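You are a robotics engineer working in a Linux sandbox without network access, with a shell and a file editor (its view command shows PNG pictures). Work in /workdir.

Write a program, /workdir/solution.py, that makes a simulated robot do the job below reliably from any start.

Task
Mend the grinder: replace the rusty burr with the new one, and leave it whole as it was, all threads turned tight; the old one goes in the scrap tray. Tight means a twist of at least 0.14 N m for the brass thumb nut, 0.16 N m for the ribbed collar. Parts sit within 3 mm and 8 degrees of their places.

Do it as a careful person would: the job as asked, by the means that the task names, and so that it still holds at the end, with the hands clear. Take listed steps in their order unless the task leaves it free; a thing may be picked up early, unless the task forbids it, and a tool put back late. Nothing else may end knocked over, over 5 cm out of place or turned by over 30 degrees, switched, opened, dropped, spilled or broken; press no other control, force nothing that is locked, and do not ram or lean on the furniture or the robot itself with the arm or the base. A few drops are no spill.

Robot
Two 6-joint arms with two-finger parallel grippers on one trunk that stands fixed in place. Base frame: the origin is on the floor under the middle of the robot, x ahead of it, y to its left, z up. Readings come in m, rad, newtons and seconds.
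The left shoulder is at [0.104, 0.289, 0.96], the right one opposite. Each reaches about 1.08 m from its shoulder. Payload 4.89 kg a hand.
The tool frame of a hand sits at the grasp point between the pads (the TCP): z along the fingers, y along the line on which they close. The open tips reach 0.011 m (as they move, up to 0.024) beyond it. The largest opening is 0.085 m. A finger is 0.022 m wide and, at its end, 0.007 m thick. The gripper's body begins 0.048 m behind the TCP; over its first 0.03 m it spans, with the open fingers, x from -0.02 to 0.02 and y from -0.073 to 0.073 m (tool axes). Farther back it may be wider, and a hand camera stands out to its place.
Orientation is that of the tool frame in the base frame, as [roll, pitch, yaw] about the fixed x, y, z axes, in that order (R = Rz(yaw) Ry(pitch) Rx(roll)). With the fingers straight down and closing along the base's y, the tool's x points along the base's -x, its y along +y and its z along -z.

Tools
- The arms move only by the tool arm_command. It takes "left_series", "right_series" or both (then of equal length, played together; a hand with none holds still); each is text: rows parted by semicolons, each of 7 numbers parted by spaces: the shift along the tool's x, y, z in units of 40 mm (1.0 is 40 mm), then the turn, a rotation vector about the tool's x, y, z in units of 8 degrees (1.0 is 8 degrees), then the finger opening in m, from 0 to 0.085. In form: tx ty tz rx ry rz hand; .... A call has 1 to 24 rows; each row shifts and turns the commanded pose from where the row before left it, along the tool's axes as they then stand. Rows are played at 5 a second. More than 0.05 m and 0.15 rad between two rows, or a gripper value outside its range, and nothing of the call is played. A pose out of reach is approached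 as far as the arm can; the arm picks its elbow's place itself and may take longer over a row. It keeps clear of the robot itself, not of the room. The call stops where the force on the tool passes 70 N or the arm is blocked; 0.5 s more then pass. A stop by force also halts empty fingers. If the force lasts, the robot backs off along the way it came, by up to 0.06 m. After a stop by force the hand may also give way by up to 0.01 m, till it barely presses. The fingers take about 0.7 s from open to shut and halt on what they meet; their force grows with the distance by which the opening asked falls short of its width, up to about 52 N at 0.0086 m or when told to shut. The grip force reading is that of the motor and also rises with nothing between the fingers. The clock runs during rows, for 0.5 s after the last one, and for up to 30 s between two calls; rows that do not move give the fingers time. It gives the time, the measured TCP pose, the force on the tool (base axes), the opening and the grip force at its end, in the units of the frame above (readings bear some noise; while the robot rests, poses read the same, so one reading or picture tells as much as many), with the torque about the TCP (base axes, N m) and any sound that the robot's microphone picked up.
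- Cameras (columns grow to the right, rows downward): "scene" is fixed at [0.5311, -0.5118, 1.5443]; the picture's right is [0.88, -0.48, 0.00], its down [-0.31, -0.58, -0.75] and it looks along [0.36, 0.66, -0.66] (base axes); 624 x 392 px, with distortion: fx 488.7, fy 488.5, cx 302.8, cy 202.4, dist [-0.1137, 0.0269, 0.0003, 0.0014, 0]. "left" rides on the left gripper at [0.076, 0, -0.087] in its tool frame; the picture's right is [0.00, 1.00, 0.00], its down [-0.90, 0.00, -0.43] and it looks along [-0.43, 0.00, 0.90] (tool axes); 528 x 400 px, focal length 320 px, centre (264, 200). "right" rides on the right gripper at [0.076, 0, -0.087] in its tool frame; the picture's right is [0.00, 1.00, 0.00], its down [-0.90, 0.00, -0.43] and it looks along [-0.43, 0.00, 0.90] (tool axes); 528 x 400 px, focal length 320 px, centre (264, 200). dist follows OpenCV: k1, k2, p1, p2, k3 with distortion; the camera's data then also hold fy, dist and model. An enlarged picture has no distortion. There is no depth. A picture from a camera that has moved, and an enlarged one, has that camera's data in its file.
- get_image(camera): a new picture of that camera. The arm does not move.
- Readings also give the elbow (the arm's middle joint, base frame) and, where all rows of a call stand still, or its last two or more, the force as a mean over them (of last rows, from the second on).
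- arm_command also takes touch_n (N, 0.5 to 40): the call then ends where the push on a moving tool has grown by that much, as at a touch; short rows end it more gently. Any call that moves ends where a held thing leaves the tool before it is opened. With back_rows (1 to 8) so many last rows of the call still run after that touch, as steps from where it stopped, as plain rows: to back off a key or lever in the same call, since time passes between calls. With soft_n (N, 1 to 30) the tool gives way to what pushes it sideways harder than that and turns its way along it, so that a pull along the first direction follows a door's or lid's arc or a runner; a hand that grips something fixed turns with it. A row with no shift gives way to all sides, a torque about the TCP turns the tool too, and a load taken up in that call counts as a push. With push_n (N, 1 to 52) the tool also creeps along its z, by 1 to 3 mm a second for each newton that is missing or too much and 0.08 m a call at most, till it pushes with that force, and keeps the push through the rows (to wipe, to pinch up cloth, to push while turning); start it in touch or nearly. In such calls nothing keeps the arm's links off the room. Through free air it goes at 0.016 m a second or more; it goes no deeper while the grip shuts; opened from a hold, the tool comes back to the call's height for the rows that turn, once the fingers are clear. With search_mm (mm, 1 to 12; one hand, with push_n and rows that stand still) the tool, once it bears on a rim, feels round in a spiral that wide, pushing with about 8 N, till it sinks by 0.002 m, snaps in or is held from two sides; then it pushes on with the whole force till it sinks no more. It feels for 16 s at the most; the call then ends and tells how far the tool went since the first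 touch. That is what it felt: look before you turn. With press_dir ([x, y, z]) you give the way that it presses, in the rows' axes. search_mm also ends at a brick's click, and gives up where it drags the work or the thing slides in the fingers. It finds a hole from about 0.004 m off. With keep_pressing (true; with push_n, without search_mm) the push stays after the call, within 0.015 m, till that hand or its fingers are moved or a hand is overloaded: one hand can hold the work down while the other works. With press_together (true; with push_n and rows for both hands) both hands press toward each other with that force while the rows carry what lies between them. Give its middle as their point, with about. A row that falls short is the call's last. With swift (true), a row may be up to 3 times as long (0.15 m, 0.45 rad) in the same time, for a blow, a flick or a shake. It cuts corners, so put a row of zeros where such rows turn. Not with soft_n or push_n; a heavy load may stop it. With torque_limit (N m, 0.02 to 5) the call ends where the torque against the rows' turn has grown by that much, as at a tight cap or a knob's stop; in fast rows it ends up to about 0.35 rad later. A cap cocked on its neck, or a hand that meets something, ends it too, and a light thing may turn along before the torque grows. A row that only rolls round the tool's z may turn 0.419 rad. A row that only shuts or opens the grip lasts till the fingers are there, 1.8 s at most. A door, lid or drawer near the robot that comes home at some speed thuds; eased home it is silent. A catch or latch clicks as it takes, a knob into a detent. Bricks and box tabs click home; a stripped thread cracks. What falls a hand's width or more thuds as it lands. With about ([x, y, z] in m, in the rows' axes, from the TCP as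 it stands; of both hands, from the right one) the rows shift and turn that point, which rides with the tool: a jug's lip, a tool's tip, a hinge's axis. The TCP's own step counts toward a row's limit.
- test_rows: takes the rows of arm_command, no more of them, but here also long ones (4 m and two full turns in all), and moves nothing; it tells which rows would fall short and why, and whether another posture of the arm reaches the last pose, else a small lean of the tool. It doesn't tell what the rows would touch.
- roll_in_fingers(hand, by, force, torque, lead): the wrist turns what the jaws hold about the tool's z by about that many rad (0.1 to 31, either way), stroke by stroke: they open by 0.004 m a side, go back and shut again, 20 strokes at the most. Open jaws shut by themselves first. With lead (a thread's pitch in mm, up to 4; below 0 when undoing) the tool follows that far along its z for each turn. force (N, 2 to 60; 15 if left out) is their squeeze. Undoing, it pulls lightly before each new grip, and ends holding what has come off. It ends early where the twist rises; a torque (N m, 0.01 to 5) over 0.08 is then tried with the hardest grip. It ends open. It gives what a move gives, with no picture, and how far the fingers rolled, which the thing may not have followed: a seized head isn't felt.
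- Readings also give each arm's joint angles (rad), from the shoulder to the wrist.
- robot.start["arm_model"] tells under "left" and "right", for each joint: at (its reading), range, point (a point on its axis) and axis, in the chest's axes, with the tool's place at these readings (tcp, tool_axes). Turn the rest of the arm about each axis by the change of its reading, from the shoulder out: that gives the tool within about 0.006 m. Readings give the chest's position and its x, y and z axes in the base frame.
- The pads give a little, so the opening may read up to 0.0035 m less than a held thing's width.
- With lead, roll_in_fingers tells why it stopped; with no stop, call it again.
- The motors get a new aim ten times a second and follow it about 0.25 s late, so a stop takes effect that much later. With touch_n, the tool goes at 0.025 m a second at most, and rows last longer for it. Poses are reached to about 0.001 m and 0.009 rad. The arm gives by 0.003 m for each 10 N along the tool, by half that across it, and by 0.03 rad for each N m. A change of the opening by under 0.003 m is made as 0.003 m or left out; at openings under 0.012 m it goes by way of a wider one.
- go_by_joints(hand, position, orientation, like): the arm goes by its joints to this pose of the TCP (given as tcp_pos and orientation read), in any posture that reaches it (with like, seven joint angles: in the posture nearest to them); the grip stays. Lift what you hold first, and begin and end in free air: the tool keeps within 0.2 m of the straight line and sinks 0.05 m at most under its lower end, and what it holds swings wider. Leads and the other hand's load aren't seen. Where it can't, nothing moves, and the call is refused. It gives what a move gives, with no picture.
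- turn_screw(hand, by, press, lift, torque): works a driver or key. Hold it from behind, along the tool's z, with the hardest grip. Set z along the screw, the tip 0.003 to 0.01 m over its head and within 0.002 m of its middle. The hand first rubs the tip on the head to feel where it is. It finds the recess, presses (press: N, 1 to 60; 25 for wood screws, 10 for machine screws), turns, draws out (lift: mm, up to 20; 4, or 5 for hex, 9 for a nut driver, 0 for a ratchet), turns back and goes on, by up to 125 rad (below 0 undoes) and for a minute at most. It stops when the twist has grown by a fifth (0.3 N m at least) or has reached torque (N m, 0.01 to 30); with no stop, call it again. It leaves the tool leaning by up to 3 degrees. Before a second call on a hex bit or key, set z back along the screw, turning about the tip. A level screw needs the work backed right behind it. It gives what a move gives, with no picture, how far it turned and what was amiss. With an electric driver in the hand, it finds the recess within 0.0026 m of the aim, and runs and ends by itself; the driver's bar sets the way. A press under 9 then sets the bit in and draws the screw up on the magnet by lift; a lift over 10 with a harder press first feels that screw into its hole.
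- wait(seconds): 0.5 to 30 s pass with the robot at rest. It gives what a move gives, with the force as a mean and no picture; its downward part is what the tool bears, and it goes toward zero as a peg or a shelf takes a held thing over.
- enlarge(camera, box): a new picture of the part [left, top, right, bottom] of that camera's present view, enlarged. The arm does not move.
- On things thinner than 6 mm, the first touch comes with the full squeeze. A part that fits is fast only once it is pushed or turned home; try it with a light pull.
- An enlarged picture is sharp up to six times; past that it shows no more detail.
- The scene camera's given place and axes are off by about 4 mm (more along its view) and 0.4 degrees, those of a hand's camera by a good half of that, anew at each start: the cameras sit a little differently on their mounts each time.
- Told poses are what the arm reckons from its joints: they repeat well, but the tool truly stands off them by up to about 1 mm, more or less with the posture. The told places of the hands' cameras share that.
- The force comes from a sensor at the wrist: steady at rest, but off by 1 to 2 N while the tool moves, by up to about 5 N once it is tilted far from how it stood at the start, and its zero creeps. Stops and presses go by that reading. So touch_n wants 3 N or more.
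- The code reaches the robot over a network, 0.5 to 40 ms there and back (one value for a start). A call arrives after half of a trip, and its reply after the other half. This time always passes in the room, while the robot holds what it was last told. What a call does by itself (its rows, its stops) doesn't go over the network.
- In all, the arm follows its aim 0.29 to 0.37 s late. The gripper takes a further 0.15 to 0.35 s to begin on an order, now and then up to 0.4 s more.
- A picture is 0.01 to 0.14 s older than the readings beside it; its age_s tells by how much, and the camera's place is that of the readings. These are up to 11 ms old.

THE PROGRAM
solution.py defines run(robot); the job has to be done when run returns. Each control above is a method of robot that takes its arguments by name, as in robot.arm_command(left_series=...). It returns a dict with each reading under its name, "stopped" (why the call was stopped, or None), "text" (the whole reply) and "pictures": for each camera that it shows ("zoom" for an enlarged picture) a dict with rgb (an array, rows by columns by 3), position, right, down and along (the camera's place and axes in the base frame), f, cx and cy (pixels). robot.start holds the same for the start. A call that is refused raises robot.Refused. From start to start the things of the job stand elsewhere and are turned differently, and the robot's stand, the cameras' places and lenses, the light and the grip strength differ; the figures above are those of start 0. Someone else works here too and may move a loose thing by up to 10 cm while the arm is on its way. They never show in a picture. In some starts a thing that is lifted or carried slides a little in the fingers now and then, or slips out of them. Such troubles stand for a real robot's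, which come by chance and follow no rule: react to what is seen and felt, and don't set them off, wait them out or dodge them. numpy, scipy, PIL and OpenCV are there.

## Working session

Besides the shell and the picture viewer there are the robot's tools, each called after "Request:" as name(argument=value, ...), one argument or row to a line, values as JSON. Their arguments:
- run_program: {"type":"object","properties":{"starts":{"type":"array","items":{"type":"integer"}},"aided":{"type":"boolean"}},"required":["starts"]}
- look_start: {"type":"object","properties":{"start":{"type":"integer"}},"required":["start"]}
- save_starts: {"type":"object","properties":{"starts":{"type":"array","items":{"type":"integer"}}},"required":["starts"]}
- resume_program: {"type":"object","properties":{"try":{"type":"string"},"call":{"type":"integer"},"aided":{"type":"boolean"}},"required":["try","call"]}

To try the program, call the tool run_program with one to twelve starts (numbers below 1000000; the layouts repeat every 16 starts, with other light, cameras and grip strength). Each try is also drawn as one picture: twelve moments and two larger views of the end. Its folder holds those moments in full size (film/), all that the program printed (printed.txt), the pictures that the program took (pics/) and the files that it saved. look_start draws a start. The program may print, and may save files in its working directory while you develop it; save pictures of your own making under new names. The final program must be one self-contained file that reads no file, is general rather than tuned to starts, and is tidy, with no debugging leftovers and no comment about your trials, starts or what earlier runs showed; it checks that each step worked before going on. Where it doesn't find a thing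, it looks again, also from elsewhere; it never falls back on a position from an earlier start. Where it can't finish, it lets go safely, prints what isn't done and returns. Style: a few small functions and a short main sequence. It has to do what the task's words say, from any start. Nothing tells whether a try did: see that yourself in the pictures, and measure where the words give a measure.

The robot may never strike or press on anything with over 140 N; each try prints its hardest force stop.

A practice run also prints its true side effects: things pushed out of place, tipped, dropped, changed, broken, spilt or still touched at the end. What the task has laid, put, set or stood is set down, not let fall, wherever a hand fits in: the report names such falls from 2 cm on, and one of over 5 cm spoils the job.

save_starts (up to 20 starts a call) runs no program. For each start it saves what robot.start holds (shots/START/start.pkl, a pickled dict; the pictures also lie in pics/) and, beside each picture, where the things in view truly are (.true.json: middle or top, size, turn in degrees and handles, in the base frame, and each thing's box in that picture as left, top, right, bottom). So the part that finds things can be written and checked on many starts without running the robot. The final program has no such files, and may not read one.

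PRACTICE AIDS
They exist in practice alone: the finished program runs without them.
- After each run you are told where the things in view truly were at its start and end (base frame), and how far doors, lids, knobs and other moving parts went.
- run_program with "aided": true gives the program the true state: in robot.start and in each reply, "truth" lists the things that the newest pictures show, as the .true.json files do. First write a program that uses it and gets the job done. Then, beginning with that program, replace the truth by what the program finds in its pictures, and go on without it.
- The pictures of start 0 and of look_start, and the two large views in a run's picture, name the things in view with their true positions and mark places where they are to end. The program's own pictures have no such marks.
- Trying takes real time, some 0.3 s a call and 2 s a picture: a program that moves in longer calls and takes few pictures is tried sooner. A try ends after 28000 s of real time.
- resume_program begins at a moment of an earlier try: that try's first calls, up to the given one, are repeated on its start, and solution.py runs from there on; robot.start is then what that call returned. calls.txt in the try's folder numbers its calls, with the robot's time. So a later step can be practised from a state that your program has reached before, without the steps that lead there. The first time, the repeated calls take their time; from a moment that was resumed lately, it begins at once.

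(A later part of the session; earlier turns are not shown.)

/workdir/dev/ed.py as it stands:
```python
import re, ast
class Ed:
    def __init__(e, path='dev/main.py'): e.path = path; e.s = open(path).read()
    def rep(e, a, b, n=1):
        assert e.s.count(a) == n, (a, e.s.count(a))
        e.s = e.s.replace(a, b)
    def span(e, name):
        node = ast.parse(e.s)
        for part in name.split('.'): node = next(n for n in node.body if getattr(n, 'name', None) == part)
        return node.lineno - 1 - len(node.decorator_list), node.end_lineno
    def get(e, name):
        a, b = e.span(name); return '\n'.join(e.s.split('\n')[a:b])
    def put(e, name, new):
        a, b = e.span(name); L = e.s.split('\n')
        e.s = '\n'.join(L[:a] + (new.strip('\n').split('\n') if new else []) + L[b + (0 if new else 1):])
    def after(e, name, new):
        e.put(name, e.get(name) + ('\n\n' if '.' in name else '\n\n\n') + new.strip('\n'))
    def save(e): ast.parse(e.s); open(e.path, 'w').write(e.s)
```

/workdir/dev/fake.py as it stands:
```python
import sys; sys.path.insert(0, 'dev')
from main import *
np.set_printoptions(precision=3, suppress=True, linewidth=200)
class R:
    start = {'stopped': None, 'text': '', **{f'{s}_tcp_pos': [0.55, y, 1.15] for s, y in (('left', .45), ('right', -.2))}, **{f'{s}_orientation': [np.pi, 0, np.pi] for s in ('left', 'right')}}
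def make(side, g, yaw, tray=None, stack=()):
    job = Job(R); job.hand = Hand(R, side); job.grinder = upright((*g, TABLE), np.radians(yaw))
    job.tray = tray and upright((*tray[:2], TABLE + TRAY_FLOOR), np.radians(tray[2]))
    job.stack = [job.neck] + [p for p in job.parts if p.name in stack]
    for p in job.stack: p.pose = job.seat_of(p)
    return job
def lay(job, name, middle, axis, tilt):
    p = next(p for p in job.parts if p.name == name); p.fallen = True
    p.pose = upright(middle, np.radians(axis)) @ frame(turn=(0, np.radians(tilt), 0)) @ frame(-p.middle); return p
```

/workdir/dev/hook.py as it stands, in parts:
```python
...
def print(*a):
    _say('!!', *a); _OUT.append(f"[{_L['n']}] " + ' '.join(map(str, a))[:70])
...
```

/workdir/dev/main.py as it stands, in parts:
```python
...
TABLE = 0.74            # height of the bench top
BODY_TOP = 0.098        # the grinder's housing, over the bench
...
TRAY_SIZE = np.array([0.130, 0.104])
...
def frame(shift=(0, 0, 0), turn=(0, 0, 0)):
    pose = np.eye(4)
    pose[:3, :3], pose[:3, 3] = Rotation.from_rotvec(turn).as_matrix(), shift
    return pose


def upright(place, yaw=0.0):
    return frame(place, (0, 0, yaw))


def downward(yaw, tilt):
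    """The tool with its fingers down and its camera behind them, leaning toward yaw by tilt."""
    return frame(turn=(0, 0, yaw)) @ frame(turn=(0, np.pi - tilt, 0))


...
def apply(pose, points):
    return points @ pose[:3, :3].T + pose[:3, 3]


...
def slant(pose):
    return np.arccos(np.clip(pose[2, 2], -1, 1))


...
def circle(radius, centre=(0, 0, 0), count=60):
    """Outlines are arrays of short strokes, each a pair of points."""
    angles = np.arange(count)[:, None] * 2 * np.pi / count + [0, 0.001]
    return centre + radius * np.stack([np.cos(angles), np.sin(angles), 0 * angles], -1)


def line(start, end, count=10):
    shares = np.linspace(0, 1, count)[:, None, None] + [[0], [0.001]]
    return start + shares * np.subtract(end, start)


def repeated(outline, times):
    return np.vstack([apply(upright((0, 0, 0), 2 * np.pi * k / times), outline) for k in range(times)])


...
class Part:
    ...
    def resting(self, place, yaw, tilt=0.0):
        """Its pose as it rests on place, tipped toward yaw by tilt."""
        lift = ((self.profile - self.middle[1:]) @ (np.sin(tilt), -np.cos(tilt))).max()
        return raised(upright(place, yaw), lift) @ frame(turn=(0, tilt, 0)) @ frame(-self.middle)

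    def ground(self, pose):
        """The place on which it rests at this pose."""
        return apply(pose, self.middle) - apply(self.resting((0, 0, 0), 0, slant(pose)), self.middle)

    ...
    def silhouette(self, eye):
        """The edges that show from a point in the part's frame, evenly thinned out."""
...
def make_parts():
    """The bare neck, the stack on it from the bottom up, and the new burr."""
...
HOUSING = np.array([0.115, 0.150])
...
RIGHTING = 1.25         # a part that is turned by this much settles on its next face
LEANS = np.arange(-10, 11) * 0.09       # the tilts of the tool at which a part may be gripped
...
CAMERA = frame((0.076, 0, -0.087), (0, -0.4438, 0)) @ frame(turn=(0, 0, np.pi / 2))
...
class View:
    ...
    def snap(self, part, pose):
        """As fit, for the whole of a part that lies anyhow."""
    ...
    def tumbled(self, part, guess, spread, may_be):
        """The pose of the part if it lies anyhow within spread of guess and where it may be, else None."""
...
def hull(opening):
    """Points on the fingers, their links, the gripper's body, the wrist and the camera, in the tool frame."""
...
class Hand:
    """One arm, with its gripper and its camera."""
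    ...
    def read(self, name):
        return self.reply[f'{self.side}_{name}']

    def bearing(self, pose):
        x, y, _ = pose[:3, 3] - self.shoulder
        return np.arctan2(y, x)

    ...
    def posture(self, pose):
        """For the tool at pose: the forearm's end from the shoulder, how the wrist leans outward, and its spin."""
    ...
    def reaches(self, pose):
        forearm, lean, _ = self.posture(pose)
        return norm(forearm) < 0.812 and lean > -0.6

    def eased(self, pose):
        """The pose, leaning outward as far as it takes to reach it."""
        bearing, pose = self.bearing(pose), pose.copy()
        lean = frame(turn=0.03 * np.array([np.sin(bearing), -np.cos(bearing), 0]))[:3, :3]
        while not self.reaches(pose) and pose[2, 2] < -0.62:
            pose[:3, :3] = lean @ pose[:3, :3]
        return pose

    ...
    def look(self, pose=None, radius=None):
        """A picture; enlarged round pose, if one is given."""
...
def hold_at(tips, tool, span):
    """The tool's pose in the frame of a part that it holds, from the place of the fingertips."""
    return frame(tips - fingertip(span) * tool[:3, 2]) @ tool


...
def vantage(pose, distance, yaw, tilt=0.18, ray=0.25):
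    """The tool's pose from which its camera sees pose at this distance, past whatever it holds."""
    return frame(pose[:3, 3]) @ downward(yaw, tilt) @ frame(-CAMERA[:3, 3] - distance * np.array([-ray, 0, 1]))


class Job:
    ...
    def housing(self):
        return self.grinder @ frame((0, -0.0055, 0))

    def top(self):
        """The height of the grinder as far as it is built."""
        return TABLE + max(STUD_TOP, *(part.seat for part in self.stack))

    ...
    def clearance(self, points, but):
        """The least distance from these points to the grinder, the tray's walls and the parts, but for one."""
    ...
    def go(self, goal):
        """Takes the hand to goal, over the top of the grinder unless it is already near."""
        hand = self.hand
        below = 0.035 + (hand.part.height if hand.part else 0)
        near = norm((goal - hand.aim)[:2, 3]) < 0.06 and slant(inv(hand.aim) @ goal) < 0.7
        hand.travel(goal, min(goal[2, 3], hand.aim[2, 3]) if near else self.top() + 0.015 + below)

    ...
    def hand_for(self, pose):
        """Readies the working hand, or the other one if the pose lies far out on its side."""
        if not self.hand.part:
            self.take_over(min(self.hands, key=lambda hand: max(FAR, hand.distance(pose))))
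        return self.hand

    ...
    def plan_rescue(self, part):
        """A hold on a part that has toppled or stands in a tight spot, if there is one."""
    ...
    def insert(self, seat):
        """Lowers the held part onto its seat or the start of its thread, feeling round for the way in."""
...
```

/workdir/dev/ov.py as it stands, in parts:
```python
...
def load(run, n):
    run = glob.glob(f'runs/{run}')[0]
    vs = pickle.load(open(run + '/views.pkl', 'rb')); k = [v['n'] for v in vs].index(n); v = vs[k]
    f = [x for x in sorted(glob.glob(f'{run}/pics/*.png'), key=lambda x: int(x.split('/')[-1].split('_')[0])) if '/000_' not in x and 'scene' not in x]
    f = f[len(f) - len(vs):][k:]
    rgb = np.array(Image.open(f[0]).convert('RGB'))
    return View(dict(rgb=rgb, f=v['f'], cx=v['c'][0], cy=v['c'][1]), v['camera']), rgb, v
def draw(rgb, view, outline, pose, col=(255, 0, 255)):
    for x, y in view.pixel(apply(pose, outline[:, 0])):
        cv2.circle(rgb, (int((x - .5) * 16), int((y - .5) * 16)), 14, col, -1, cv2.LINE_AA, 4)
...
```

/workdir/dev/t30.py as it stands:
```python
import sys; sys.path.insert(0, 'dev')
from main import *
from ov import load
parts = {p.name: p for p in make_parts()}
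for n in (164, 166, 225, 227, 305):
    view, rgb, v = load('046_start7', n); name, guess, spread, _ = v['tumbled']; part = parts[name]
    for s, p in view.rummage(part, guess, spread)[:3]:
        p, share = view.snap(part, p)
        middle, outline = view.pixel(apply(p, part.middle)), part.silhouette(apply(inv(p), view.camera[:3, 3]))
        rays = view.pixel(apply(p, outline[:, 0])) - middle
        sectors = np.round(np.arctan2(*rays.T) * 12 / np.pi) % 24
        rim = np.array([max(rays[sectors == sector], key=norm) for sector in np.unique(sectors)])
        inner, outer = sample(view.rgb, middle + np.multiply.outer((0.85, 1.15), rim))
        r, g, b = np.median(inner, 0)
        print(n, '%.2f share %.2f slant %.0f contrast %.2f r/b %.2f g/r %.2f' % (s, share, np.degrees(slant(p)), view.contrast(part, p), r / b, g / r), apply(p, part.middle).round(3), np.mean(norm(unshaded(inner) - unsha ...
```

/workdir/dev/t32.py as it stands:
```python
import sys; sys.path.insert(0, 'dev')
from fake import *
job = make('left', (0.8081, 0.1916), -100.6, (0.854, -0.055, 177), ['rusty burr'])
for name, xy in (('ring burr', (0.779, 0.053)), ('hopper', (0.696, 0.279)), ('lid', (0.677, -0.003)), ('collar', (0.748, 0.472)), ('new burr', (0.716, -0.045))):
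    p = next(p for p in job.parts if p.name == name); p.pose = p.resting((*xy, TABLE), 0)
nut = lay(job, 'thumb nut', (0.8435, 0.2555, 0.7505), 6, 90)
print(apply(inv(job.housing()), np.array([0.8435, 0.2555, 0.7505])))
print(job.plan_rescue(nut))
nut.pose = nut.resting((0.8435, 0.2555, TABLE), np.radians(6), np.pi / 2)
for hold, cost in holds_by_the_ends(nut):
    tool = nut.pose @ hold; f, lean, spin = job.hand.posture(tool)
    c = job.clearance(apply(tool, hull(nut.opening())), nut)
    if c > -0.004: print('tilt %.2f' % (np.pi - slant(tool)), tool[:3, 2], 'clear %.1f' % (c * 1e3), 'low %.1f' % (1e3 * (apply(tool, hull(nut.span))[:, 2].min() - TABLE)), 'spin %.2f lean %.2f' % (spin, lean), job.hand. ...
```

```bash
cd /workdir; cat dev/t28.py; echo ------; cat dev/t29.py; grep -h "truly, at the start" -r runs/*/printed.txt | head -1; ls shots | head -30
```

```text
import sys, time; sys.path.insert(0, 'dev')
from main import *
from ov import load, draw
from PIL import Image
parts = {p.name: p for p in make_parts()}; ims = []
for run, n in (('043_start5', 131), ('043_start5', 133), ('043_start5', 201), ('043_start7', 171), ('043_start7', 173), ('043_start7', 168), ('043_start3', 294), ('043_start3', 308), ('043_start3', 170)):
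    view, rgb, v = load(run, n); rgb = rgb.copy(); t0 = time.time()
    if 'tumbled' in v:
        name, guess, spread, pose = v['tumbled']; p = parts[name]
        pose = view.tumbled(p, guess, spread, lambda q: q[:3, 2] @ guess[:3, 2] > 0.75 or spread > 0.05); found = pose is not None
        pose = view.snap(p, guess if pose is None else pose)[0]
    else:
        name, guess, pose, share, found = v['shows'][-1]; p = parts[name]; pose = view.shows(p, guess) if found else pose
        pose = view.snap(p, pose)[0]
    print(run, n, name, found, 'slant %.0f share %.2f flipped %.2f contrast %.2f' % (np.degrees(slant(pose)), view.snap(p, pose)[1], view.snap(p, pose @ p.flip)[1], view.contrast(p, pose)), '%.1fs' % (time.time() - t0))
    draw(rgb, view, p.silhouette(apply(inv(pose), view.camera[:3, 3])), pose)
    ims.append(cv2.resize(np.uint8(255 * (rgb / 255) ** 0.7), (462, 350), interpolation=cv2.INTER_AREA))
Image.fromarray(np.vstack([np.hstack(ims[k:k + 3]) for k in range(0, 9, 3)])).save('dev/o.png')
------
"""upright vs flipped share for standing parts"""
import sys, glob, pickle; sys.path.insert(0, 'dev')
from main import *
from ov import load
np.set_printoptions(precision=2, suppress=True, linewidth=200)
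parts = {p.name: p for p in make_parts()}; res = {}
for run in sorted(glob.glob('runs/042_*')):
    for v in pickle.load(open(run + '/views.pkl', 'rb')):
        if not v.get('shows') or not v['shows'][-1][4] or v['by'] != 'inspect': continue
        name, guess, pose, share, ok = v['shows'][-1]; part = parts[name]
        if pose[2, 3] > TABLE + part.height + 0.01: continue
        view, rgb, _ = load(run[5:], v['n']); pose = view.shows(part, guess)
        res.setdefault(name, []).append(view.snap(part, pose)[1] - view.snap(part, pose @ part.flip)[1])
for k, r in res.items(): print(k, np.sort(r)[:10])
0
1
10
11
12
13
14
15
2
3
4
5
6
7
8
9
```

```bash
cd /workdir; cat > dev/t33.py <<'EOF'
"""coverage of plan_rescue for parts that lie against the housing"""
import sys, glob, json, time; sys.path.insert(0, 'dev')
from fake import *
from multiprocessing import Pool
G = [((.891,.194),-70),((.848,.271),-83),((.646,.035),-115),((.876,.076),-107),((.813,.127),-120),((.725,.242),-137),((.823,.256),-112),((.909,.181),-139),((.845,.178),-63),((.707,.072),-38),((.754,.138),-70),((.804,.193),-100),((.851,.075),-87),((.891,.253),-34),((.852,.154),-158)]
def one(seed):
    g = np.random.default_rng(seed); xy, yaw = G[seed % len(G)]
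    job = make('left', xy, yaw); name = ['thumb nut', 'rusty burr', 'ring burr', 'collar'][seed % 4]
    part = next(p for p in job.parts if p.name == name); part.fallen = True
    tilt = g.choice([part.rests[0], part.rests[1], part.rests[1], 180]); k = g.integers(4)
    wall = job.housing() @ upright((0, 0, 0), k * np.pi / 2); half = (HOUSING / 2)[::-1 if k % 2 else 1]
    pose = part.resting((0, 0, 0), g.uniform(0, 2 * np.pi), np.radians(tilt))
    pts = np.vstack([circle(r, (0, 0, z))[:, 0] for r, z in part.profile]); gap = g.choice([0.0005, 0.003, 0.01, 0.02])
    part.pose = wall @ frame((half[0] + gap - apply(pose, pts)[:, 0].min(), g.uniform(-1, 1) * half[1] * .8, 0)) @ pose
    far = wall[:2, 0] @ (wall[:2, 3] - job.hand.shoulder[:2]) / norm(wall[:2, 3] - job.hand.shoulder[:2]); p0 = part.pose.copy()
    ok = job.plan_rescue(part) is not None
    job.hand = Hand(R, 'right'); part.pose = p0
    return name, tilt, gap, 'far' if far > 0.7 else 'near' if far < -0.7 else 'side', ok, ok or job.plan_rescue(part) is not None
t0 = time.time()
with Pool(2) as p: res = p.map(one, range(400))
for col in range(4):
    print({k: '%.2f/%.2f' % tuple(np.mean([r[4:] for r in res if r[col] == k], axis=0)) for k in sorted({r[col] for r in res})})
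print(np.mean([r[4:] for r in res], axis=0), time.time() - t0)
EOF
python3 dev/t33.py
```

```text
{'collar': '0.86/0.88', 'ring burr': '0.76/0.79', 'rusty burr': '0.58/0.61', 'thumb nut': '0.59/0.61'}
{np.int64(0): '0.83/0.86', np.int64(90): '0.65/0.68', np.int64(101): '0.52/0.54', np.int64(180): '0.75/0.77'}
{np.float64(0.0005): '0.54/0.58', np.float64(0.003): '0.61/0.64', np.float64(0.01): '0.83/0.84', np.float64(0.02): '0.83/0.84'}
{'far': '0.39/0.41', 'near': '0.84/0.84', 'side': '0.76/0.81'}
[0.698 0.723] 272.5523374080658
```

```bash
cd /workdir; cat > dev/p47.py <<'EOF'
import sys; sys.path.insert(0, 'dev')
from ed import Ed
e = Ed()
e.put('holds_by_the_ends', '''
def holds_as_it_lies(part, by_ends):
    """The holds by which a part that lies against something can be taken away from it."""
    part.span, part.tilt, holds = part.height if by_ends else 2 * part.profile[-1, 0], slant(part.pose), []
    place = part.middle if by_ends else np.array([0, 0, 0.004 - part.height])
    for yaw, tilt, skew, aside, beyond in itertools.product((0, np.pi), LEANS[::2], (0, 0.3, -0.3), (0, 0.007, -0.007),
                                                            (0.003, -0.003)):
        tool = frame(turn=(0, -np.pi / 2, 0)) @ frame(turn=(0, 0, skew + by_ends * np.pi / 2)) @ downward(yaw, tilt)
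        cost = abs(tilt) + 3 * abs(skew) + 60 * abs(aside) - 100 * beyond
        holds.append((hold_at(place + tool[:3, :3] @ (aside, 0, beyond), tool, part.span), cost))
    return holds
''')
e.rep("""        for kind in (partial(holds_across, turn=RIGHTING), partial(holds_across, turn=0), holds_by_the_ends):
""", """        for kind in (partial(holds_across, turn=RIGHTING), partial(holds_across, turn=0),
                     partial(holds_as_it_lies, by_ends=True), partial(holds_as_it_lies, by_ends=False)):
""")
e.save()
EOF
cp dev/main.py /tmp/main_before.py; python3 dev/p47.py; python3 - <<'EOF'
import sys; sys.path.insert(0, '/workdir/dev')
from main import *
np.set_printoptions(precision=2, suppress=True)
# old: part frame lying: pose = Ry(90): part z -> world x, part x -> world -z
P = frame(turn=(0, np.pi/2, 0))
for skew in (0, 0.2):
    t = frame(turn=(0, skew - np.pi / 2, 0)) @ downward(np.pi/2, 0.3); print('old', skew, (P @ t)[:3, 1], (P @ t)[:3, 2])
    t = frame(turn=(0, - np.pi / 2, 0)) @ frame(turn=(0, 0, skew + np.pi/2)) @ downward(0, 0.3); print('new', skew, (P @ t)[:3, 1], (P @ t)[:3, 2])
EOF
```

```text
old 0 [-1.  0.  0.] [ 0.    0.3  -0.96]
new 0 [-1.  0.  0.] [ 0.    0.3  -0.96]
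old 0.2 [-0.98  0.    0.2 ] [-0.19  0.3  -0.94]
new 0.2 [-0.98 -0.2   0.  ] [-0.06  0.29 -0.96]
```

```bash
cd /workdir; python3 - <<'EOF'
import sys; sys.path.insert(0, 'dev')
from ed import Ed
e = Ed()
e.put('holds_as_it_lies', '''
def holds_as_it_lies(part, by_ends):
    """The holds by which a part that lies against something can be taken away: by its ends, or across its foot."""
    part.span, part.tilt, holds = part.height if by_ends else 2 * part.profile[-1, 0], slant(part.pose), []
    place = part.middle if by_ends else np.array([0, 0, 0.004 - part.height])
    level = frame(turn=(0, -np.clip(part.tilt, 1.57, 1.8), 0)) @ upright((0, 0, 0), by_ends * np.pi / 2)
    for yaw, tilt, skew, aside, beyond in itertools.product((0, np.pi), LEANS[::2], (0, 0.3, -0.3),
                                                            (0, 0.007, -0.007), (0.003, -0.003)):
        tool, cost = level @ downward(yaw + skew, tilt), abs(tilt) + 3 * abs(skew) + 60 * abs(aside) - 100 * beyond
        holds.append((hold_at(place + tool[:3, :3] @ (aside, 0, beyond), tool, part.span), cost))
    return holds
''')
e.save()
EOF
python3 dev/t32.py | head -6; python3 dev/t33.py
```

```text
[-0.069  0.029  0.01 ]
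[[ 0.352  0.     0.936 -0.023]
 [ 0.936 -0.    -0.352  0.016]
 [ 0.     1.    -0.    -0.007]
 [ 0.     0.     0.     1.   ]]
{'collar': '0.88/0.91', 'ring burr': '0.83/0.88', 'rusty burr': '0.78/0.83', 'thumb nut': '0.83/0.85'}
{np.int64(0): '0.83/0.86', np.int64(90): '0.83/0.87', np.int64(101): '0.83/0.85', np.int64(180): '0.83/0.88'}
{np.float64(0.0005): '0.82/0.88', np.float64(0.003): '0.80/0.83', np.float64(0.01): '0.86/0.88', np.float64(0.02): '0.84/0.88'}
{'far': '0.40/0.48', 'near': '1.00/1.00', 'side': '0.94/0.97'}
[0.83  0.868] 225.57434034347534Traceback (most recent call last):
  File "/workdir/dev/t32.py", line 10, in <module>
    for hold, cost in holds_by_the_ends(nut):
                      ^^^^^^^^^^^^^^^^^
NameError: name 'holds_by_the_ends' is not defined
```

```bash
cd /workdir; cat > dev/t34.py <<'EOF'
import sys, glob, pickle; sys.path.insert(0, 'dev')
from fake import *
res = {}
for run in glob.glob('runs/04[0-6]_*'):
    try: vs = pickle.load(open(run + '/views.pkl', 'rb')); log = open(run + '/log.txt').read()
    except Exception: continue
    if 'HAND right' in log: continue
    h = Hand(R, 'left')
    for v in vs: res.setdefault(v['by'], []).append(norm(h.posture(v['tool'])[0]))
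for k, r in res.items(): print(k, len(r), np.sort(r)[[0, 1, 2, 5, 10, 20]])
EOF
python3 dev/t34.py; grep -h REACH runs/04[0-6]_*/log.txt | cut -c1-220 | head
```

```text
overlook 910 [0.485 0.486 0.486 0.486 0.487 0.488]
seek_standing 1634 [0.487 0.487 0.487 0.487 0.488 0.488]
inspect 1347 [0.334 0.336 0.337 0.34  0.348 0.453]
seek_lying 1402 [0.411 0.412 0.415 0.415 0.42  0.44 ]
check_hold 333 [0.436 0.452 0.459 0.478 0.487 0.512]
locate_tray 77 [0.538 0.539 0.539 0.541 0.673 0.699]
act 51 [0.593 0.594 0.594 0.607 0.636 0.702]
[313 807s]   REACH , approached as far as the arm can: row 3 (row 3: joint 3 at its end (1 is at the shoulder); short by 0.03 m and 0.0 rad)
[315 809s]   REACH , approached as far as the arm can: row 1 (row 1: joint 3 at its end (1 is at the shoulder); short by 0.024 m and 0.0 rad)
[317 811s]   REACH , approached as far as the arm can: row 1 (row 1: joint 3 at its end (1 is at the shoulder); short by 0.024 m and 0.0 rad)
[319 812s]   REACH , approached as far as the arm can: row 1 (row 1: joint 3 at its end (1 is at the shoulder); short by 0.024 m and 0.0 rad)
[321 814s]   REACH , approached as far as the arm can: row 1 (row 1: joint 3 at its end (1 is at the shoulder); short by 0.024 m and 0.0 rad)
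```

```bash
cd /workdir; cat > dev/p48.py <<'EOF'
import sys; sys.path.insert(0, 'dev')
from ed import Ed
e = Ed()
e.put('Job.seek_lying', '''
    def seek_lying(self, part, turn):
        """Where the part seems to lie: on the grinder, along its walls and on the bench round where it last was."""
        last = part.ground(part.pose)
        places = [self.grinder[:3, 3] + (0, 0, level) for level in (BODY_TOP, self.top() - TABLE - 0.015)]
        places += [apply(self.housing(), np.append(side * (HOUSING / 2 + part.radius), 0)) for side in SIDES]
        places += [(last[0] + x, last[1] + y, TABLE) for x, y in itertools.product((-0.18, 0, 0.18), repeat=2)]
        for place in sorted(places, key=lambda place: norm((place - last)[:2])):
            guess = part.resting(place, 0)
            if self.approach(part, guess, turn, (0.48, 0.34)):
                yield self.hand.look(guess, 0.1 + part.size).tumbled(part, guess, 0.1, partial(self.could_lie, part))
''')
e.put('Job.approach', '''
    def approach(self, part, guess, turn, distances=(0.18, 0.26, 0.36)):
        """Takes the camera to the first of the distances from guess that gives a clear view; tells whether one did."""
        hand = self.hand_for(guess)
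        farther, ray = (hand.part.height / 2 - 0.01, 0.25 - 2 * hand.part.radius) if hand.part else (0, 0.25)
        for distance, more in itertools.product(distances, (0, 0.5, -0.5, 1, -1, 1.6, -1.6)):
            pose = hand.eased(vantage(guess, distance + farther, hand.bearing(guess) + turn + more, ray=ray))
            eye, place = apply(pose, CAMERA[:3, 3]), guess[:3, 3]
            sightline = np.linspace(place + (eye - place) * 0.033 / distance, eye, 25)
            clear = self.clearance(apply(pose, hull(hand.opening)), part) > 0.015
            if clear and self.clearance(sightline, part) > 0.005 and hand.reaches(pose) and not hand.is_folded(pose):
                self.go(pose)
                return True
        return False
''')
e.after('Hand.reaches', '''
    def is_folded(self, pose):
        return norm(self.posture(pose)[0]) < 0.33
''')
e.rep("for side in np.array([(1, 0), (-1, 0), (0, 1), (0, -1)]) * TRAY_SIZE / 2 if", "for side in SIDES * TRAY_SIZE / 2 if")
e.rep("HOUSING = np.array([0.115, 0.150])\n", "HOUSING = np.array([0.115, 0.150])\nSIDES = np.array([(1, 0), (-1, 0), (0, 1), (0, -1)])\n")
e.rep("0.45 if height < BODY_TOP else 0.16", "0.6 if height < BODY_TOP else 0.16")
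e.rep("key=lug, lugs=0.009)", "key=lug, lugs=0.009, rests=(0, 90, 108, 180))")
e.rep("""    ring.others = np.vstack([ring.others, repeated(lug, 2), repeated(lug - (0, 0, 0.0064), 2)])
""", """    ribs = [line(corner, np.subtract(corner, (0, 0, 0.0064)), 5) for corner in corners[1:3]]
    ring.others = np.vstack([ring.others, repeated(np.vstack([lug, lug - (0, 0, 0.0064), *ribs]), 2)])
""")
e.rep("((0.6, 0.68), (1.9, 1.5))", "((0.6, 0.68), (2.0, 1.5))")
e.save()
EOF
python3 dev/p48.py; awk 'length > 120' dev/main.py; python3 dev/t30.py; cat > dev/t35.py <<'EOF'
"""end-for-end correctness of lying rings"""
import sys, glob, pickle; sys.path.insert(0, 'dev')
from main import *
from ov import load, draw
from PIL import Image
parts = {p.name: p for p in make_parts()}; ims = []; part = parts['ring burr']; seen = set()
for run in sorted(glob.glob('runs/04[0-6]_*') + glob.glob('runs/03*')):
    try: vs = pickle.load(open(run + '/views.pkl', 'rb'))
    except Exception: continue
    for v in vs:
        if 'tumbled' not in v or v['tumbled'][0] != 'ring burr' or v['tumbled'][2] > 0.05: continue
        t = next((t for t in v['truth'] or [] if t['name'] == 'ring burr'), None)
        guess = v['tumbled'][1]
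        if t is None or not 70 < t['tilt'] < 120 or norm(apply(guess, part.middle) - t['centre']) > 0.015: continue
        key = (run, tuple(np.round(t['centre'], 2)))
        if key in seen: continue
        seen.add(key)
        view, rgb, _ = load(run[5:], v['n']); rgb = rgb.copy()
        pose = view.tumbled(part, guess, 0.015, lambda q: q[:3, 2] @ guess[:3, 2] > 0.75)
        if pose is not None:
            draw(rgb, view, part.silhouette(apply(inv(pose), view.camera[:3, 3])), pose)
            print(len(ims), run, v['n'], t['tilt'], '%.0f share %.2f flipped %.2f' % (np.degrees(slant(pose)), view.snap(part, pose)[1], view.snap(part, pose @ part.flip)[1]))
        else: print(len(ims), run, v['n'], 'none')
        ims.append(cv2.resize(np.uint8(255 * (rgb[40:-40, 104:-104] / 255) ** 0.7), (300, 300), interpolation=cv2.INTER_AREA))
while len(ims) % 5: ims.append(0 * ims[0])
Image.fromarray(np.vstack([np.hstack(ims[k:k + 5]) for k in range(0, len(ims), 5)])).save('dev/o.png')
EOF
python3 dev/t35.py
```

```text
164 3.41 share 0.82 slant 108 contrast 0.96 r/b 1.52 g/r 0.87 [0.636 0.502 0.763] 0.9583333333333334
164 2.50 share 0.40 slant 89 contrast 0.83 r/b 1.72 g/r 0.87 [0.639 0.507 0.762] 0.8333333333333334
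164 2.34 share 0.35 slant 89 contrast 0.92 r/b 1.69 g/r 0.86 [0.64  0.507 0.758] 0.9166666666666666
166 3.39 share 0.81 slant 108 contrast 0.96 r/b 1.62 g/r 0.89 [0.636 0.502 0.763] 0.9583333333333334
166 2.16 share 0.37 slant 39 contrast 0.96 r/b 1.67 g/r 0.91 [0.637 0.503 0.761] 0.9583333333333334
166 2.14 share 0.32 slant 147 contrast 0.88 r/b 1.73 g/r 0.86 [0.637 0.503 0.762] 0.875
225 3.34 share 0.82 slant 108 contrast 0.96 r/b 1.52 g/r 0.87 [0.636 0.502 0.763] 0.9583333333333334
225 2.42 share 0.38 slant 86 contrast 0.92 r/b 1.52 g/r 0.88 [0.64  0.509 0.759] 0.9166666666666666
225 2.21 share 0.42 slant 89 contrast 0.79 r/b 1.74 g/r 0.84 [0.638 0.507 0.761] 0.7916666666666666
227 3.23 share 0.84 slant 108 contrast 1.00 r/b 1.61 g/r 0.88 [0.636 0.502 0.763] 1.0
227 2.17 share 0.27 slant 155 contrast 0.96 r/b 1.63 g/r 0.87 [0.64  0.508 0.753] 0.9583333333333334
227 2.12 share 0.35 slant 40 contrast 0.92 r/b 1.70 g/r 0.90 [0.637 0.503 0.763] 0.9166666666666666
305 3.18 share 0.80 slant 108 contrast 0.96 r/b 1.52 g/r 0.86 [0.636 0.502 0.763] 0.9583333333333334
305 2.26 share 0.33 slant 97 contrast 0.92 r/b 1.79 g/r 0.85 [0.639 0.505 0.76 ] 0.9166666666666666
305 2.16 share 0.41 slant 96 contrast 0.92 r/b 1.72 g/r 0.84 [0.639 0.508 0.761] 0.9166666666666666
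0 runs/043_start7 171 100 100 share 0.67 flipped 0.63
1 runs/045_start7 349 90 92 share 0.52 flipped 0.55
2 runs/045_start7 365 90 90 share 0.74 flipped 0.43
3 runs/046_start3 143 90 90 share 0.87 flipped 0.52
4 runs/046_start3 158 90 90 share 0.81 flipped 0.74
5 runs/046_start7 128 90 90 share 0.45 flipped 0.56
6 runs/046_start7 164 108 108 share 0.81 flipped 0.48
```

View /workdir/dev/o.png

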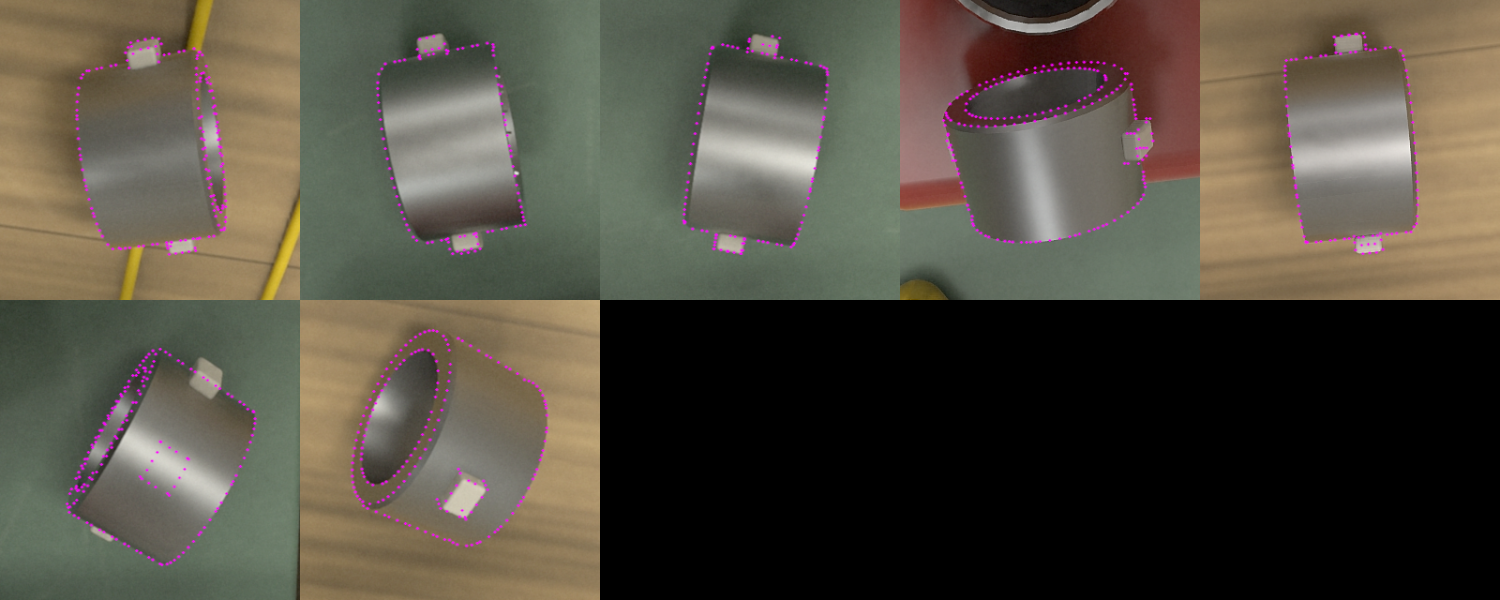

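```bash
cd /workdir; cat dev/main.py dev/hook.py dev/inject2.py > solution.py; cp dev/main.py dev/main_047.py
```

```text
(no output)
```

Request:
run_program(
  starts=[7,10,12,15,16,17,18,19,21,22],
  aided=true,
)

```text
start 7: the program ran to its end; ended at 1055 s after 362 calls; force stops 0; side effects: none; picture: runs/047_start7/film.png
truly, at the start (base frame, m): coffee grinder middle [0.823, 0.256, 0.808], turned -112.0 degrees; new burr middle [0.63, -0.073, 0.755], turned 139.0 degrees; bean hopper middle [0.828, 0.254, 0.899], turned -112.0 degrees; hopper lid middle [0.828, 0.254, 0.941], turned -112.0 degrees; ribbed collar middle [0.828, 0.254, 0.857], turned -112.0 degrees; scrap top [0.722, -0.004, 0.744], turned -92.0 degrees; yellow carton middle [0.665, -0.145, 0.749], turned -86.0 degrees; scrap tray middle [0.722, -0.004, 0.751], turned -92.0 degrees
truly, at the end (base frame, m): coffee grinder middle [0.823, 0.256, 0.808], turned -112.0 degrees; bean hopper middle [0.827, 0.254, 0.899], turned -113.0 degrees; hopper lid middle [0.827, 0.254, 0.941], turned -115.0 degrees; ribbed collar middle [0.828, 0.254, 0.858], turned -108.0 degrees; rusty burr middle [0.722, -0.004, 0.759], turned -136.0 degrees; scrap top [0.722, -0.004, 0.744], turned -92.0 degrees
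truly, parts that move: spares box lid flap turns from 90 (shut) to 0 (open) degrees: 0 at the start, 0 to 0 on the way, 0 at the end; spares box left lid wing turns from 90 (shut) to 0 (open) degrees: 0 at the start, 0 to 0 on the way, 0 at the end; spares box lid turns from 90 (shut) to 0 (open) degrees: 0 at the start, 0 to 0 on the way, 0 at the end; spares box right lid wing turns from 90 (shut) to 0 (open) degrees: 0 at the start, 0 to 0 on the way, 0 at the end; spares box left back ear turns from 90 (shut) to 0 (open) degrees: 0 at the start, 0 to 0 on the way, 0 at the end
5 drops 5 slips [185] the fingers did not close on the new burr | [360] The grinder is mended.

start 10: the program ran to its end; ended at 1424 s after 555 calls; force stops 0; side effects: none; picture: runs/047_start10/film.png
truly, at the start (base frame, m): coffee grinder middle [0.707, 0.072, 0.808], turned -38.0 degrees; new burr middle [0.887, -0.046, 0.755], turned -64.0 degrees; bean hopper middle [0.71, 0.076, 0.899], turned -38.0 degrees; hopper lid middle [0.71, 0.076, 0.941], turned -38.0 degrees; ribbed collar middle [0.71, 0.076, 0.857], turned -38.0 degrees; scrap top [0.84, -0.15, 0.744], turned -90.0 degrees; yellow carton middle [0.665, -0.295, 0.749], turned -86.0 degrees; green tape roll middle [0.747, -0.295, 0.749], turned -90.0 degrees; yellow plug middle [0.786, 0.415, 0.746], turned -90.0 degrees; yellow plug middle [0.786, 0.455, 0.746], turned -90.0 degrees; purple plug middle [0.786, 0.49, 0.746], turned -90.0 degrees; orange carton middle [0.825, -0.295, 0.749], turned -96.0 degrees; scrap tray middle [0.84, -0.15, 0.751], turned -90.0 degrees; purple plug middle [0.786, 0.53, 0.746], turned -90.0 degrees; black plug middle [0.786, 0.564, 0.746], turned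 -90.0 degrees; spares box lid flap middle [0.78, -0.415, 0.741], turned to 0.0 degrees (shut 90.0, open 0.0)
truly, at the end (base frame, m): coffee grinder middle [0.707, 0.072, 0.808], turned -38.0 degrees; bean hopper middle [0.709, 0.077, 0.899], turned -40.0 degrees; hopper lid middle [0.708, 0.077, 0.941], turned -38.0 degrees; ribbed collar middle [0.71, 0.076, 0.858], turned -36.0 degrees; rusty burr middle [0.839, -0.148, 0.759], turned -45.0 degrees; scrap top [0.84, -0.15, 0.744], turned -90.0 degrees
truly, parts that move: spares box lid flap turns from 90 (shut) to 0 (open) degrees: 0 at the start, 0 to 0 on the way, 0 at the end; spares box left lid wing turns from 90 (shut) to 0 (open) degrees: 0 at the start, 0 to 0 on the way, 0 at the end; spares box lid turns from 90 (shut) to 0 (open) degrees: 0 at the start, 0 to 0 on the way, 0 at the end; spares box right lid wing turns from 90 (shut) to 0 (open) degrees: 0 at the start, 0 to 0 on the way, 0 at the end
6 drops 6 slips [443] the fingers did not close on the ring burr | [553] The grinder is mended.

start 12: the program ran to its end; ended at 1251 s after 478 calls; force stops 0; side effects: none; picture: runs/047_start12/film.png
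truly, at the start (base frame, m): coffee grinder middle [0.804, 0.193, 0.808], turned -100.0 degrees; new burr middle [0.715, -0.043, 0.755], turned -92.0 degrees; bean hopper middle [0.809, 0.193, 0.899], turned -100.0 degrees; hopper lid middle [0.809, 0.193, 0.941], turned -100.0 degrees; ribbed collar middle [0.809, 0.193, 0.857], turned -100.0 degrees; scrap top [0.854, -0.055, 0.744], turned 177.0 degrees
truly, at the end (base frame, m): coffee grinder middle [0.804, 0.193, 0.808], turned -100.0 degrees; bean hopper middle [0.808, 0.193, 0.899], turned 12.0 degrees; hopper lid middle [0.808, 0.192, 0.941], turned 35.0 degrees; ribbed collar middle [0.809, 0.192, 0.858], turned -99.0 degrees; rusty burr middle [0.852, -0.056, 0.759], turned -138.0 degrees; scrap top [0.854, -0.055, 0.744], turned 177.0 degrees
truly, parts that move: spares box lid flap turns from 90 (shut) to 0 (open) degrees: 0 at the start, 0 to 0 on the way, 0 at the end; spares box left lid wing turns from 90 (shut) to 0 (open) degrees: 0 at the start, 0 to 0 on the way, 0 at the end; spares box lid turns from 90 (shut) to 0 (open) degrees: 0 at the start, 0 to 0 on the way, 0 at the end; spares box right lid wing turns from 90 (shut) to 0 (open) degrees: 0 at the start, 0 to 0 on the way, 0 at the end
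5 drops 6 slips [476] The grinder is mended.

start 15: the program ran to its end; ended at 700 s after 560 calls; force stops 0; side effects: cg lid on the floor; picture: runs/047_start15/film.png
truly, at the start (base frame, m): coffee grinder middle [0.852, 0.154, 0.808], turned -158.0 degrees; new burr middle [0.736, 0.096, 0.755], turned -40.0 degrees; bean hopper middle [0.854, 0.15, 0.899], turned -158.0 degrees; hopper lid middle [0.854, 0.15, 0.941], turned -158.0 degrees; ribbed collar middle [0.854, 0.15, 0.857], turned -158.0 degrees; scrap top [0.818, -0.05, 0.744], turned 75.0 degrees
truly, at the end (base frame, m): coffee grinder middle [0.852, 0.154, 0.808], turned -158.0 degrees; new burr middle [0.736, 0.096, 0.755], turned -40.0 degrees; bean hopper middle [0.854, 0.15, 0.899], turned -158.0 degrees; hopper lid middle [0.655, 0.326, 0.014], turned 81.0 degrees; ribbed collar middle [0.854, 0.15, 0.857], turned -158.0 degrees; scrap top [0.818, -0.05, 0.744], turned 75.0 degrees
1 drops 1 slips [206] the lid is nowhere to be seen | [381] the lid is nowhere to be seen | [557] the lid is nowhere to be seen | [559] Stopped: giving up on the lid. Not done: take off the lid, take off th

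start 16: the program ran to its end; ended at 1067 s after 389 calls; force stops 0; side effects: none; picture: runs/047_start16/film.png
truly, at the start (base frame, m): coffee grinder middle [0.891, 0.194, 0.808], turned -70.0 degrees; new burr middle [0.739, -0.005, 0.755], turned -120.0 degrees; bean hopper middle [0.896, 0.196, 0.899], turned -70.0 degrees; hopper lid middle [0.896, 0.196, 0.941], turned -70.0 degrees; ribbed collar middle [0.896, 0.196, 0.857], turned -70.0 degrees; scrap top [0.878, -0.025, 0.744], turned -46.0 degrees; yellow carton middle [0.715, -0.195, 0.749], turned -86.0 degrees
truly, at the end (base frame, m): coffee grinder middle [0.891, 0.194, 0.808], turned -70.0 degrees; bean hopper middle [0.895, 0.196, 0.899], turned -175.0 degrees; hopper lid middle [0.895, 0.197, 0.941], turned -70.0 degrees; ribbed collar middle [0.896, 0.196, 0.858], turned 85.0 degrees; rusty burr middle [0.878, -0.025, 0.759], turned -45.0 degrees; scrap top [0.878, -0.025, 0.744], turned -46.0 degrees
truly, parts that move: spares box lid flap turns from 90 (shut) to 0 (open) degrees: 0 at the start, 0 to 0 on the way, 0 at the end; spares box left lid wing turns from 90 (shut) to 0 (open) degrees: 0 at the start, 0 to 0 on the way, 0 at the end; spares box lid turns from 90 (shut) to 0 (open) degrees: 0 at the start, 0 to 0 on the way, 0 at the end; spares box right lid wing turns from 90 (shut) to 0 (open) degrees: 0 at the start, 0 to 0 on the way, 0 at the end
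3 drops 3 slips [387] The grinder is mended.

start 17: the program ran to its end; ended at 1084 s after 383 calls; force stops 0; side effects: none; picture: runs/047_start17/film.png
truly, at the start (base frame, m): coffee grinder middle [0.848, 0.271, 0.808], turned -83.0 degrees; new burr middle [0.803, 0.032, 0.755], turned 155.0 degrees; bean hopper middle [0.853, 0.271, 0.899], turned -83.0 degrees; hopper lid middle [0.853, 0.271, 0.941], turned -83.0 degrees; ribbed collar middle [0.853, 0.271, 0.857], turned -83.0 degrees; scrap top [0.913, 0.081, 0.744], turned -109.0 degrees
truly, at the end (base frame, m): coffee grinder middle [0.848, 0.271, 0.808], turned -83.0 degrees; bean hopper middle [0.852, 0.272, 0.899], turned -84.0 degrees; hopper lid middle [0.852, 0.272, 0.941], turned -81.0 degrees; ribbed collar middle [0.853, 0.271, 0.858], turned -81.0 degrees; rusty burr middle [0.912, 0.081, 0.759], turned -109.0 degrees; scrap top [0.913, 0.081, 0.744], turned -109.0 degrees
truly, parts that move: spares box lid flap turns from 90 (shut) to 0 (open) degrees: 0 at the start, 0 to 0 on the way, 0 at the end; spares box lid turns from 90 (shut) to 0 (open) degrees: 0 at the start, 0 to 0 on the way, 0 at the end; spares box left lid wing turns from 90 (shut) to 0 (open) degrees: 0 at the start, 0 to 0 on the way, 0 at the end; spares box right lid wing turns from 90 (shut) to 0 (open) degrees: 0 at the start, 0 to 0 on the way, 0 at the end
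6 drops 6 slips [381] The grinder is mended.

start 18: the program ran to its end; ended at 1466 s after 666 calls; force stops 0; side effects: none; picture: runs/047_start18/film.png
truly, at the start (base frame, m): coffee grinder middle [0.798, 0.004, 0.808], turned -94.0 degrees; new burr middle [0.957, -0.079, 0.755], turned 21.0 degrees; bean hopper middle [0.803, 0.004, 0.899], turned -94.0 degrees; hopper lid middle [0.803, 0.004, 0.941], turned -94.0 degrees; ribbed collar middle [0.803, 0.004, 0.857], turned -94.0 degrees; scrap top [0.94, -0.2, 0.744], turned -90.0 degrees
truly, at the end (base frame, m): coffee grinder middle [0.798, 0.004, 0.808], turned -94.0 degrees; new burr middle [0.803, 0.004, 0.85], turned -4.0 degrees; ring burr middle [0.803, 0.004, 0.847], turned -94.0 degrees; bean hopper middle [0.752, 0.133, 0.775], turned -97.0 degrees; hopper lid middle [0.792, -0.151, 0.754], turned -20.0 degrees; brass thumb nut middle [0.803, 0.004, 0.872], turned -116.0 degrees; ribbed collar middle [0.933, 0.144, 0.758], turned 116.0 degrees; rusty burr middle [0.937, -0.202, 0.759], turned -90.0 degrees; scrap top [0.94, -0.2, 0.744], turned -90.0 degrees
truly, parts that move: spares box lid flap turns from 90 (shut) to 0 (open) degrees: 0 at the start, 0 to 0 on the way, 0 at the end; spares box left lid wing turns from 90 (shut) to 0 (open) degrees: 0 at the start, 0 to 0 on the way, 0 at the end; spares box lid turns from 90 (shut) to 0 (open) degrees: 0 at the start, 0 to 0 on the way, 0 at the end
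6 drops 6 slips [155] the fingers did not close on the collar | [664] Stopped: giving up on the collar. Not done: fit the collar, fit the ho

start 19: the program ran to its end; ended at 1237 s after 485 calls; force stops 0; side effects: none; picture: runs/047_start19/film.png
truly, at the start (base frame, m): coffee grinder middle [0.646, 0.035, 0.808], turned -115.0 degrees; new burr middle [0.785, 0.119, 0.755], turned 25.0 degrees; bean hopper middle [0.651, 0.033, 0.899], turned -115.0 degrees; hopper lid middle [0.651, 0.033, 0.941], turned -115.0 degrees; ribbed collar middle [0.651, 0.033, 0.857], turned -115.0 degrees; scrap top [0.79, -0.15, 0.744], turned -90.0 degrees; yellow carton middle [0.615, -0.295, 0.749], turned -86.0 degrees
truly, at the end (base frame, m): coffee grinder middle [0.646, 0.035, 0.808], turned -115.0 degrees; bean hopper middle [0.65, 0.033, 0.899], turned -115.0 degrees; hopper lid middle [0.649, 0.033, 0.941], turned -124.0 degrees; ribbed collar middle [0.651, 0.033, 0.858], turned -112.0 degrees; rusty burr middle [0.787, -0.15, 0.759], turned -134.0 degrees; scrap top [0.79, -0.15, 0.744], turned -90.0 degrees
truly, parts that move: spares box lid flap turns from 90 (shut) to 0 (open) degrees: 0 at the start, 0 to 0 on the way, 0 at the end; spares box left lid wing turns from 90 (shut) to 0 (open) degrees: 0 at the start, 0 to 0 on the way, 0 at the end; spares box lid turns from 90 (shut) to 0 (open) degrees: 0 at the start, 0 to 0 on the way, 0 at the end; spares box right lid wing turns from 90 (shut) to 0 (open) degrees: 0 at the start, 0 to 0 on the way, 0 at the end
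5 drops 5 slips [483] The grinder is mended.

start 21: the program ran to its end; ended at 1249 s after 519 calls; force stops 0; side effects: none; picture: runs/047_start21/film.png
truly, at the start (base frame, m): coffee grinder middle [0.813, 0.127, 0.808], turned -120.0 degrees; new burr middle [0.894, -0.015, 0.755], turned 9.0 degrees; bean hopper middle [0.817, 0.124, 0.899], turned -120.0 degrees; hopper lid middle [0.817, 0.124, 0.941], turned -120.0 degrees; ribbed collar middle [0.817, 0.124, 0.857], turned -120.0 degrees; scrap top [0.808, -0.121, 0.744], turned 104.0 degrees; yellow carton middle [0.715, -0.245, 0.749], turned -86.0 degrees
truly, at the end (base frame, m): coffee grinder middle [0.813, 0.126, 0.808], turned -120.0 degrees; new burr middle [0.817, 0.124, 0.85], turned 60.0 degrees; ring burr middle [0.817, 0.124, 0.847], turned -121.0 degrees; bean hopper middle [0.816, 0.124, 0.899], turned -120.0 degrees; hopper lid middle [0.664, -0.065, 0.754], turned 17.0 degrees; brass thumb nut middle [0.817, 0.124, 0.872], turned -70.0 degrees; ribbed collar middle [0.817, 0.124, 0.857], turned -43.0 degrees; rusty burr middle [0.807, -0.121, 0.759], turned -121.0 degrees; scrap top [0.808, -0.121, 0.744], turned 104.0 degrees
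truly, parts that move: spares box lid flap turns from 90 (shut) to 0 (open) degrees: 0 at the start, 0 to 0 on the way, 0 at the end; spares box left lid wing turns from 90 (shut) to 0 (open) degrees: 0 at the start, 0 to 0 on the way, 0 at the end; spares box lid turns from 90 (shut) to 0 (open) degrees: 0 at the start, 0 to 0 on the way, 0 at the end; spares box right lid wing turns from 90 (shut) to 0 (open) degrees: 0 at the start, 0 to 0 on the way, 0 at the end
4 drops 4 slips [114] the fingers met something on their way to the collar | [399] the fingers met something on their way to the lid | [411] the fingers met something on their way to the lid | ... | [507] the fingers met something on their way to the lid | [517] Stopped: giving up on the lid. Not done: fit the lid, check the scrap

start 22: the program ran to its end; ended at 1223 s after 460 calls; force stops 0; side effects: none; picture: runs/047_start22/film.png
truly, at the start (base frame, m): coffee grinder middle [0.725, 0.241, 0.808], turned -137.0 degrees; new burr middle [0.581, 0.048, 0.755], turned 144.0 degrees; bean hopper middle [0.728, 0.238, 0.899], turned -137.0 degrees; hopper lid middle [0.728, 0.238, 0.941], turned -137.0 degrees; ribbed collar middle [0.728, 0.238, 0.857], turned -137.0 degrees; scrap top [0.79, 0.0, 0.744], turned -90.0 degrees; yellow carton middle [0.615, -0.145, 0.749], turned -86.0 degrees; green tape roll middle [0.697, -0.145, 0.749], turned -90.0 degrees
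truly, at the end (base frame, m): coffee grinder middle [0.725, 0.241, 0.808], turned -137.0 degrees; bean hopper middle [0.727, 0.238, 0.899], turned 69.0 degrees; hopper lid middle [0.727, 0.238, 0.941], turned -135.0 degrees; ribbed collar middle [0.728, 0.238, 0.858], turned -137.0 degrees; rusty burr middle [0.789, 0.001, 0.759], turned -135.0 degrees; scrap top [0.79, 0.0, 0.744], turned -90.0 degrees
truly, parts that move: spares box lid flap turns from 90 (shut) to 0 (open) degrees: 0 at the start, 0 to 0 on the way, 0 at the end; spares box left lid wing turns from 90 (shut) to 0 (open) degrees: 0 at the start, 0 to 0 on the way, 0 at the end; spares box lid turns from 90 (shut) to 0 (open) degrees: 0 at the start, 0 to 0 on the way, 0 at the end; spares box right lid wing turns from 90 (shut) to 0 (open) degrees: 0 at the start, 0 to 0 on the way, 0 at the end
8 drops 8 slips [458] The grinder is mended.
```

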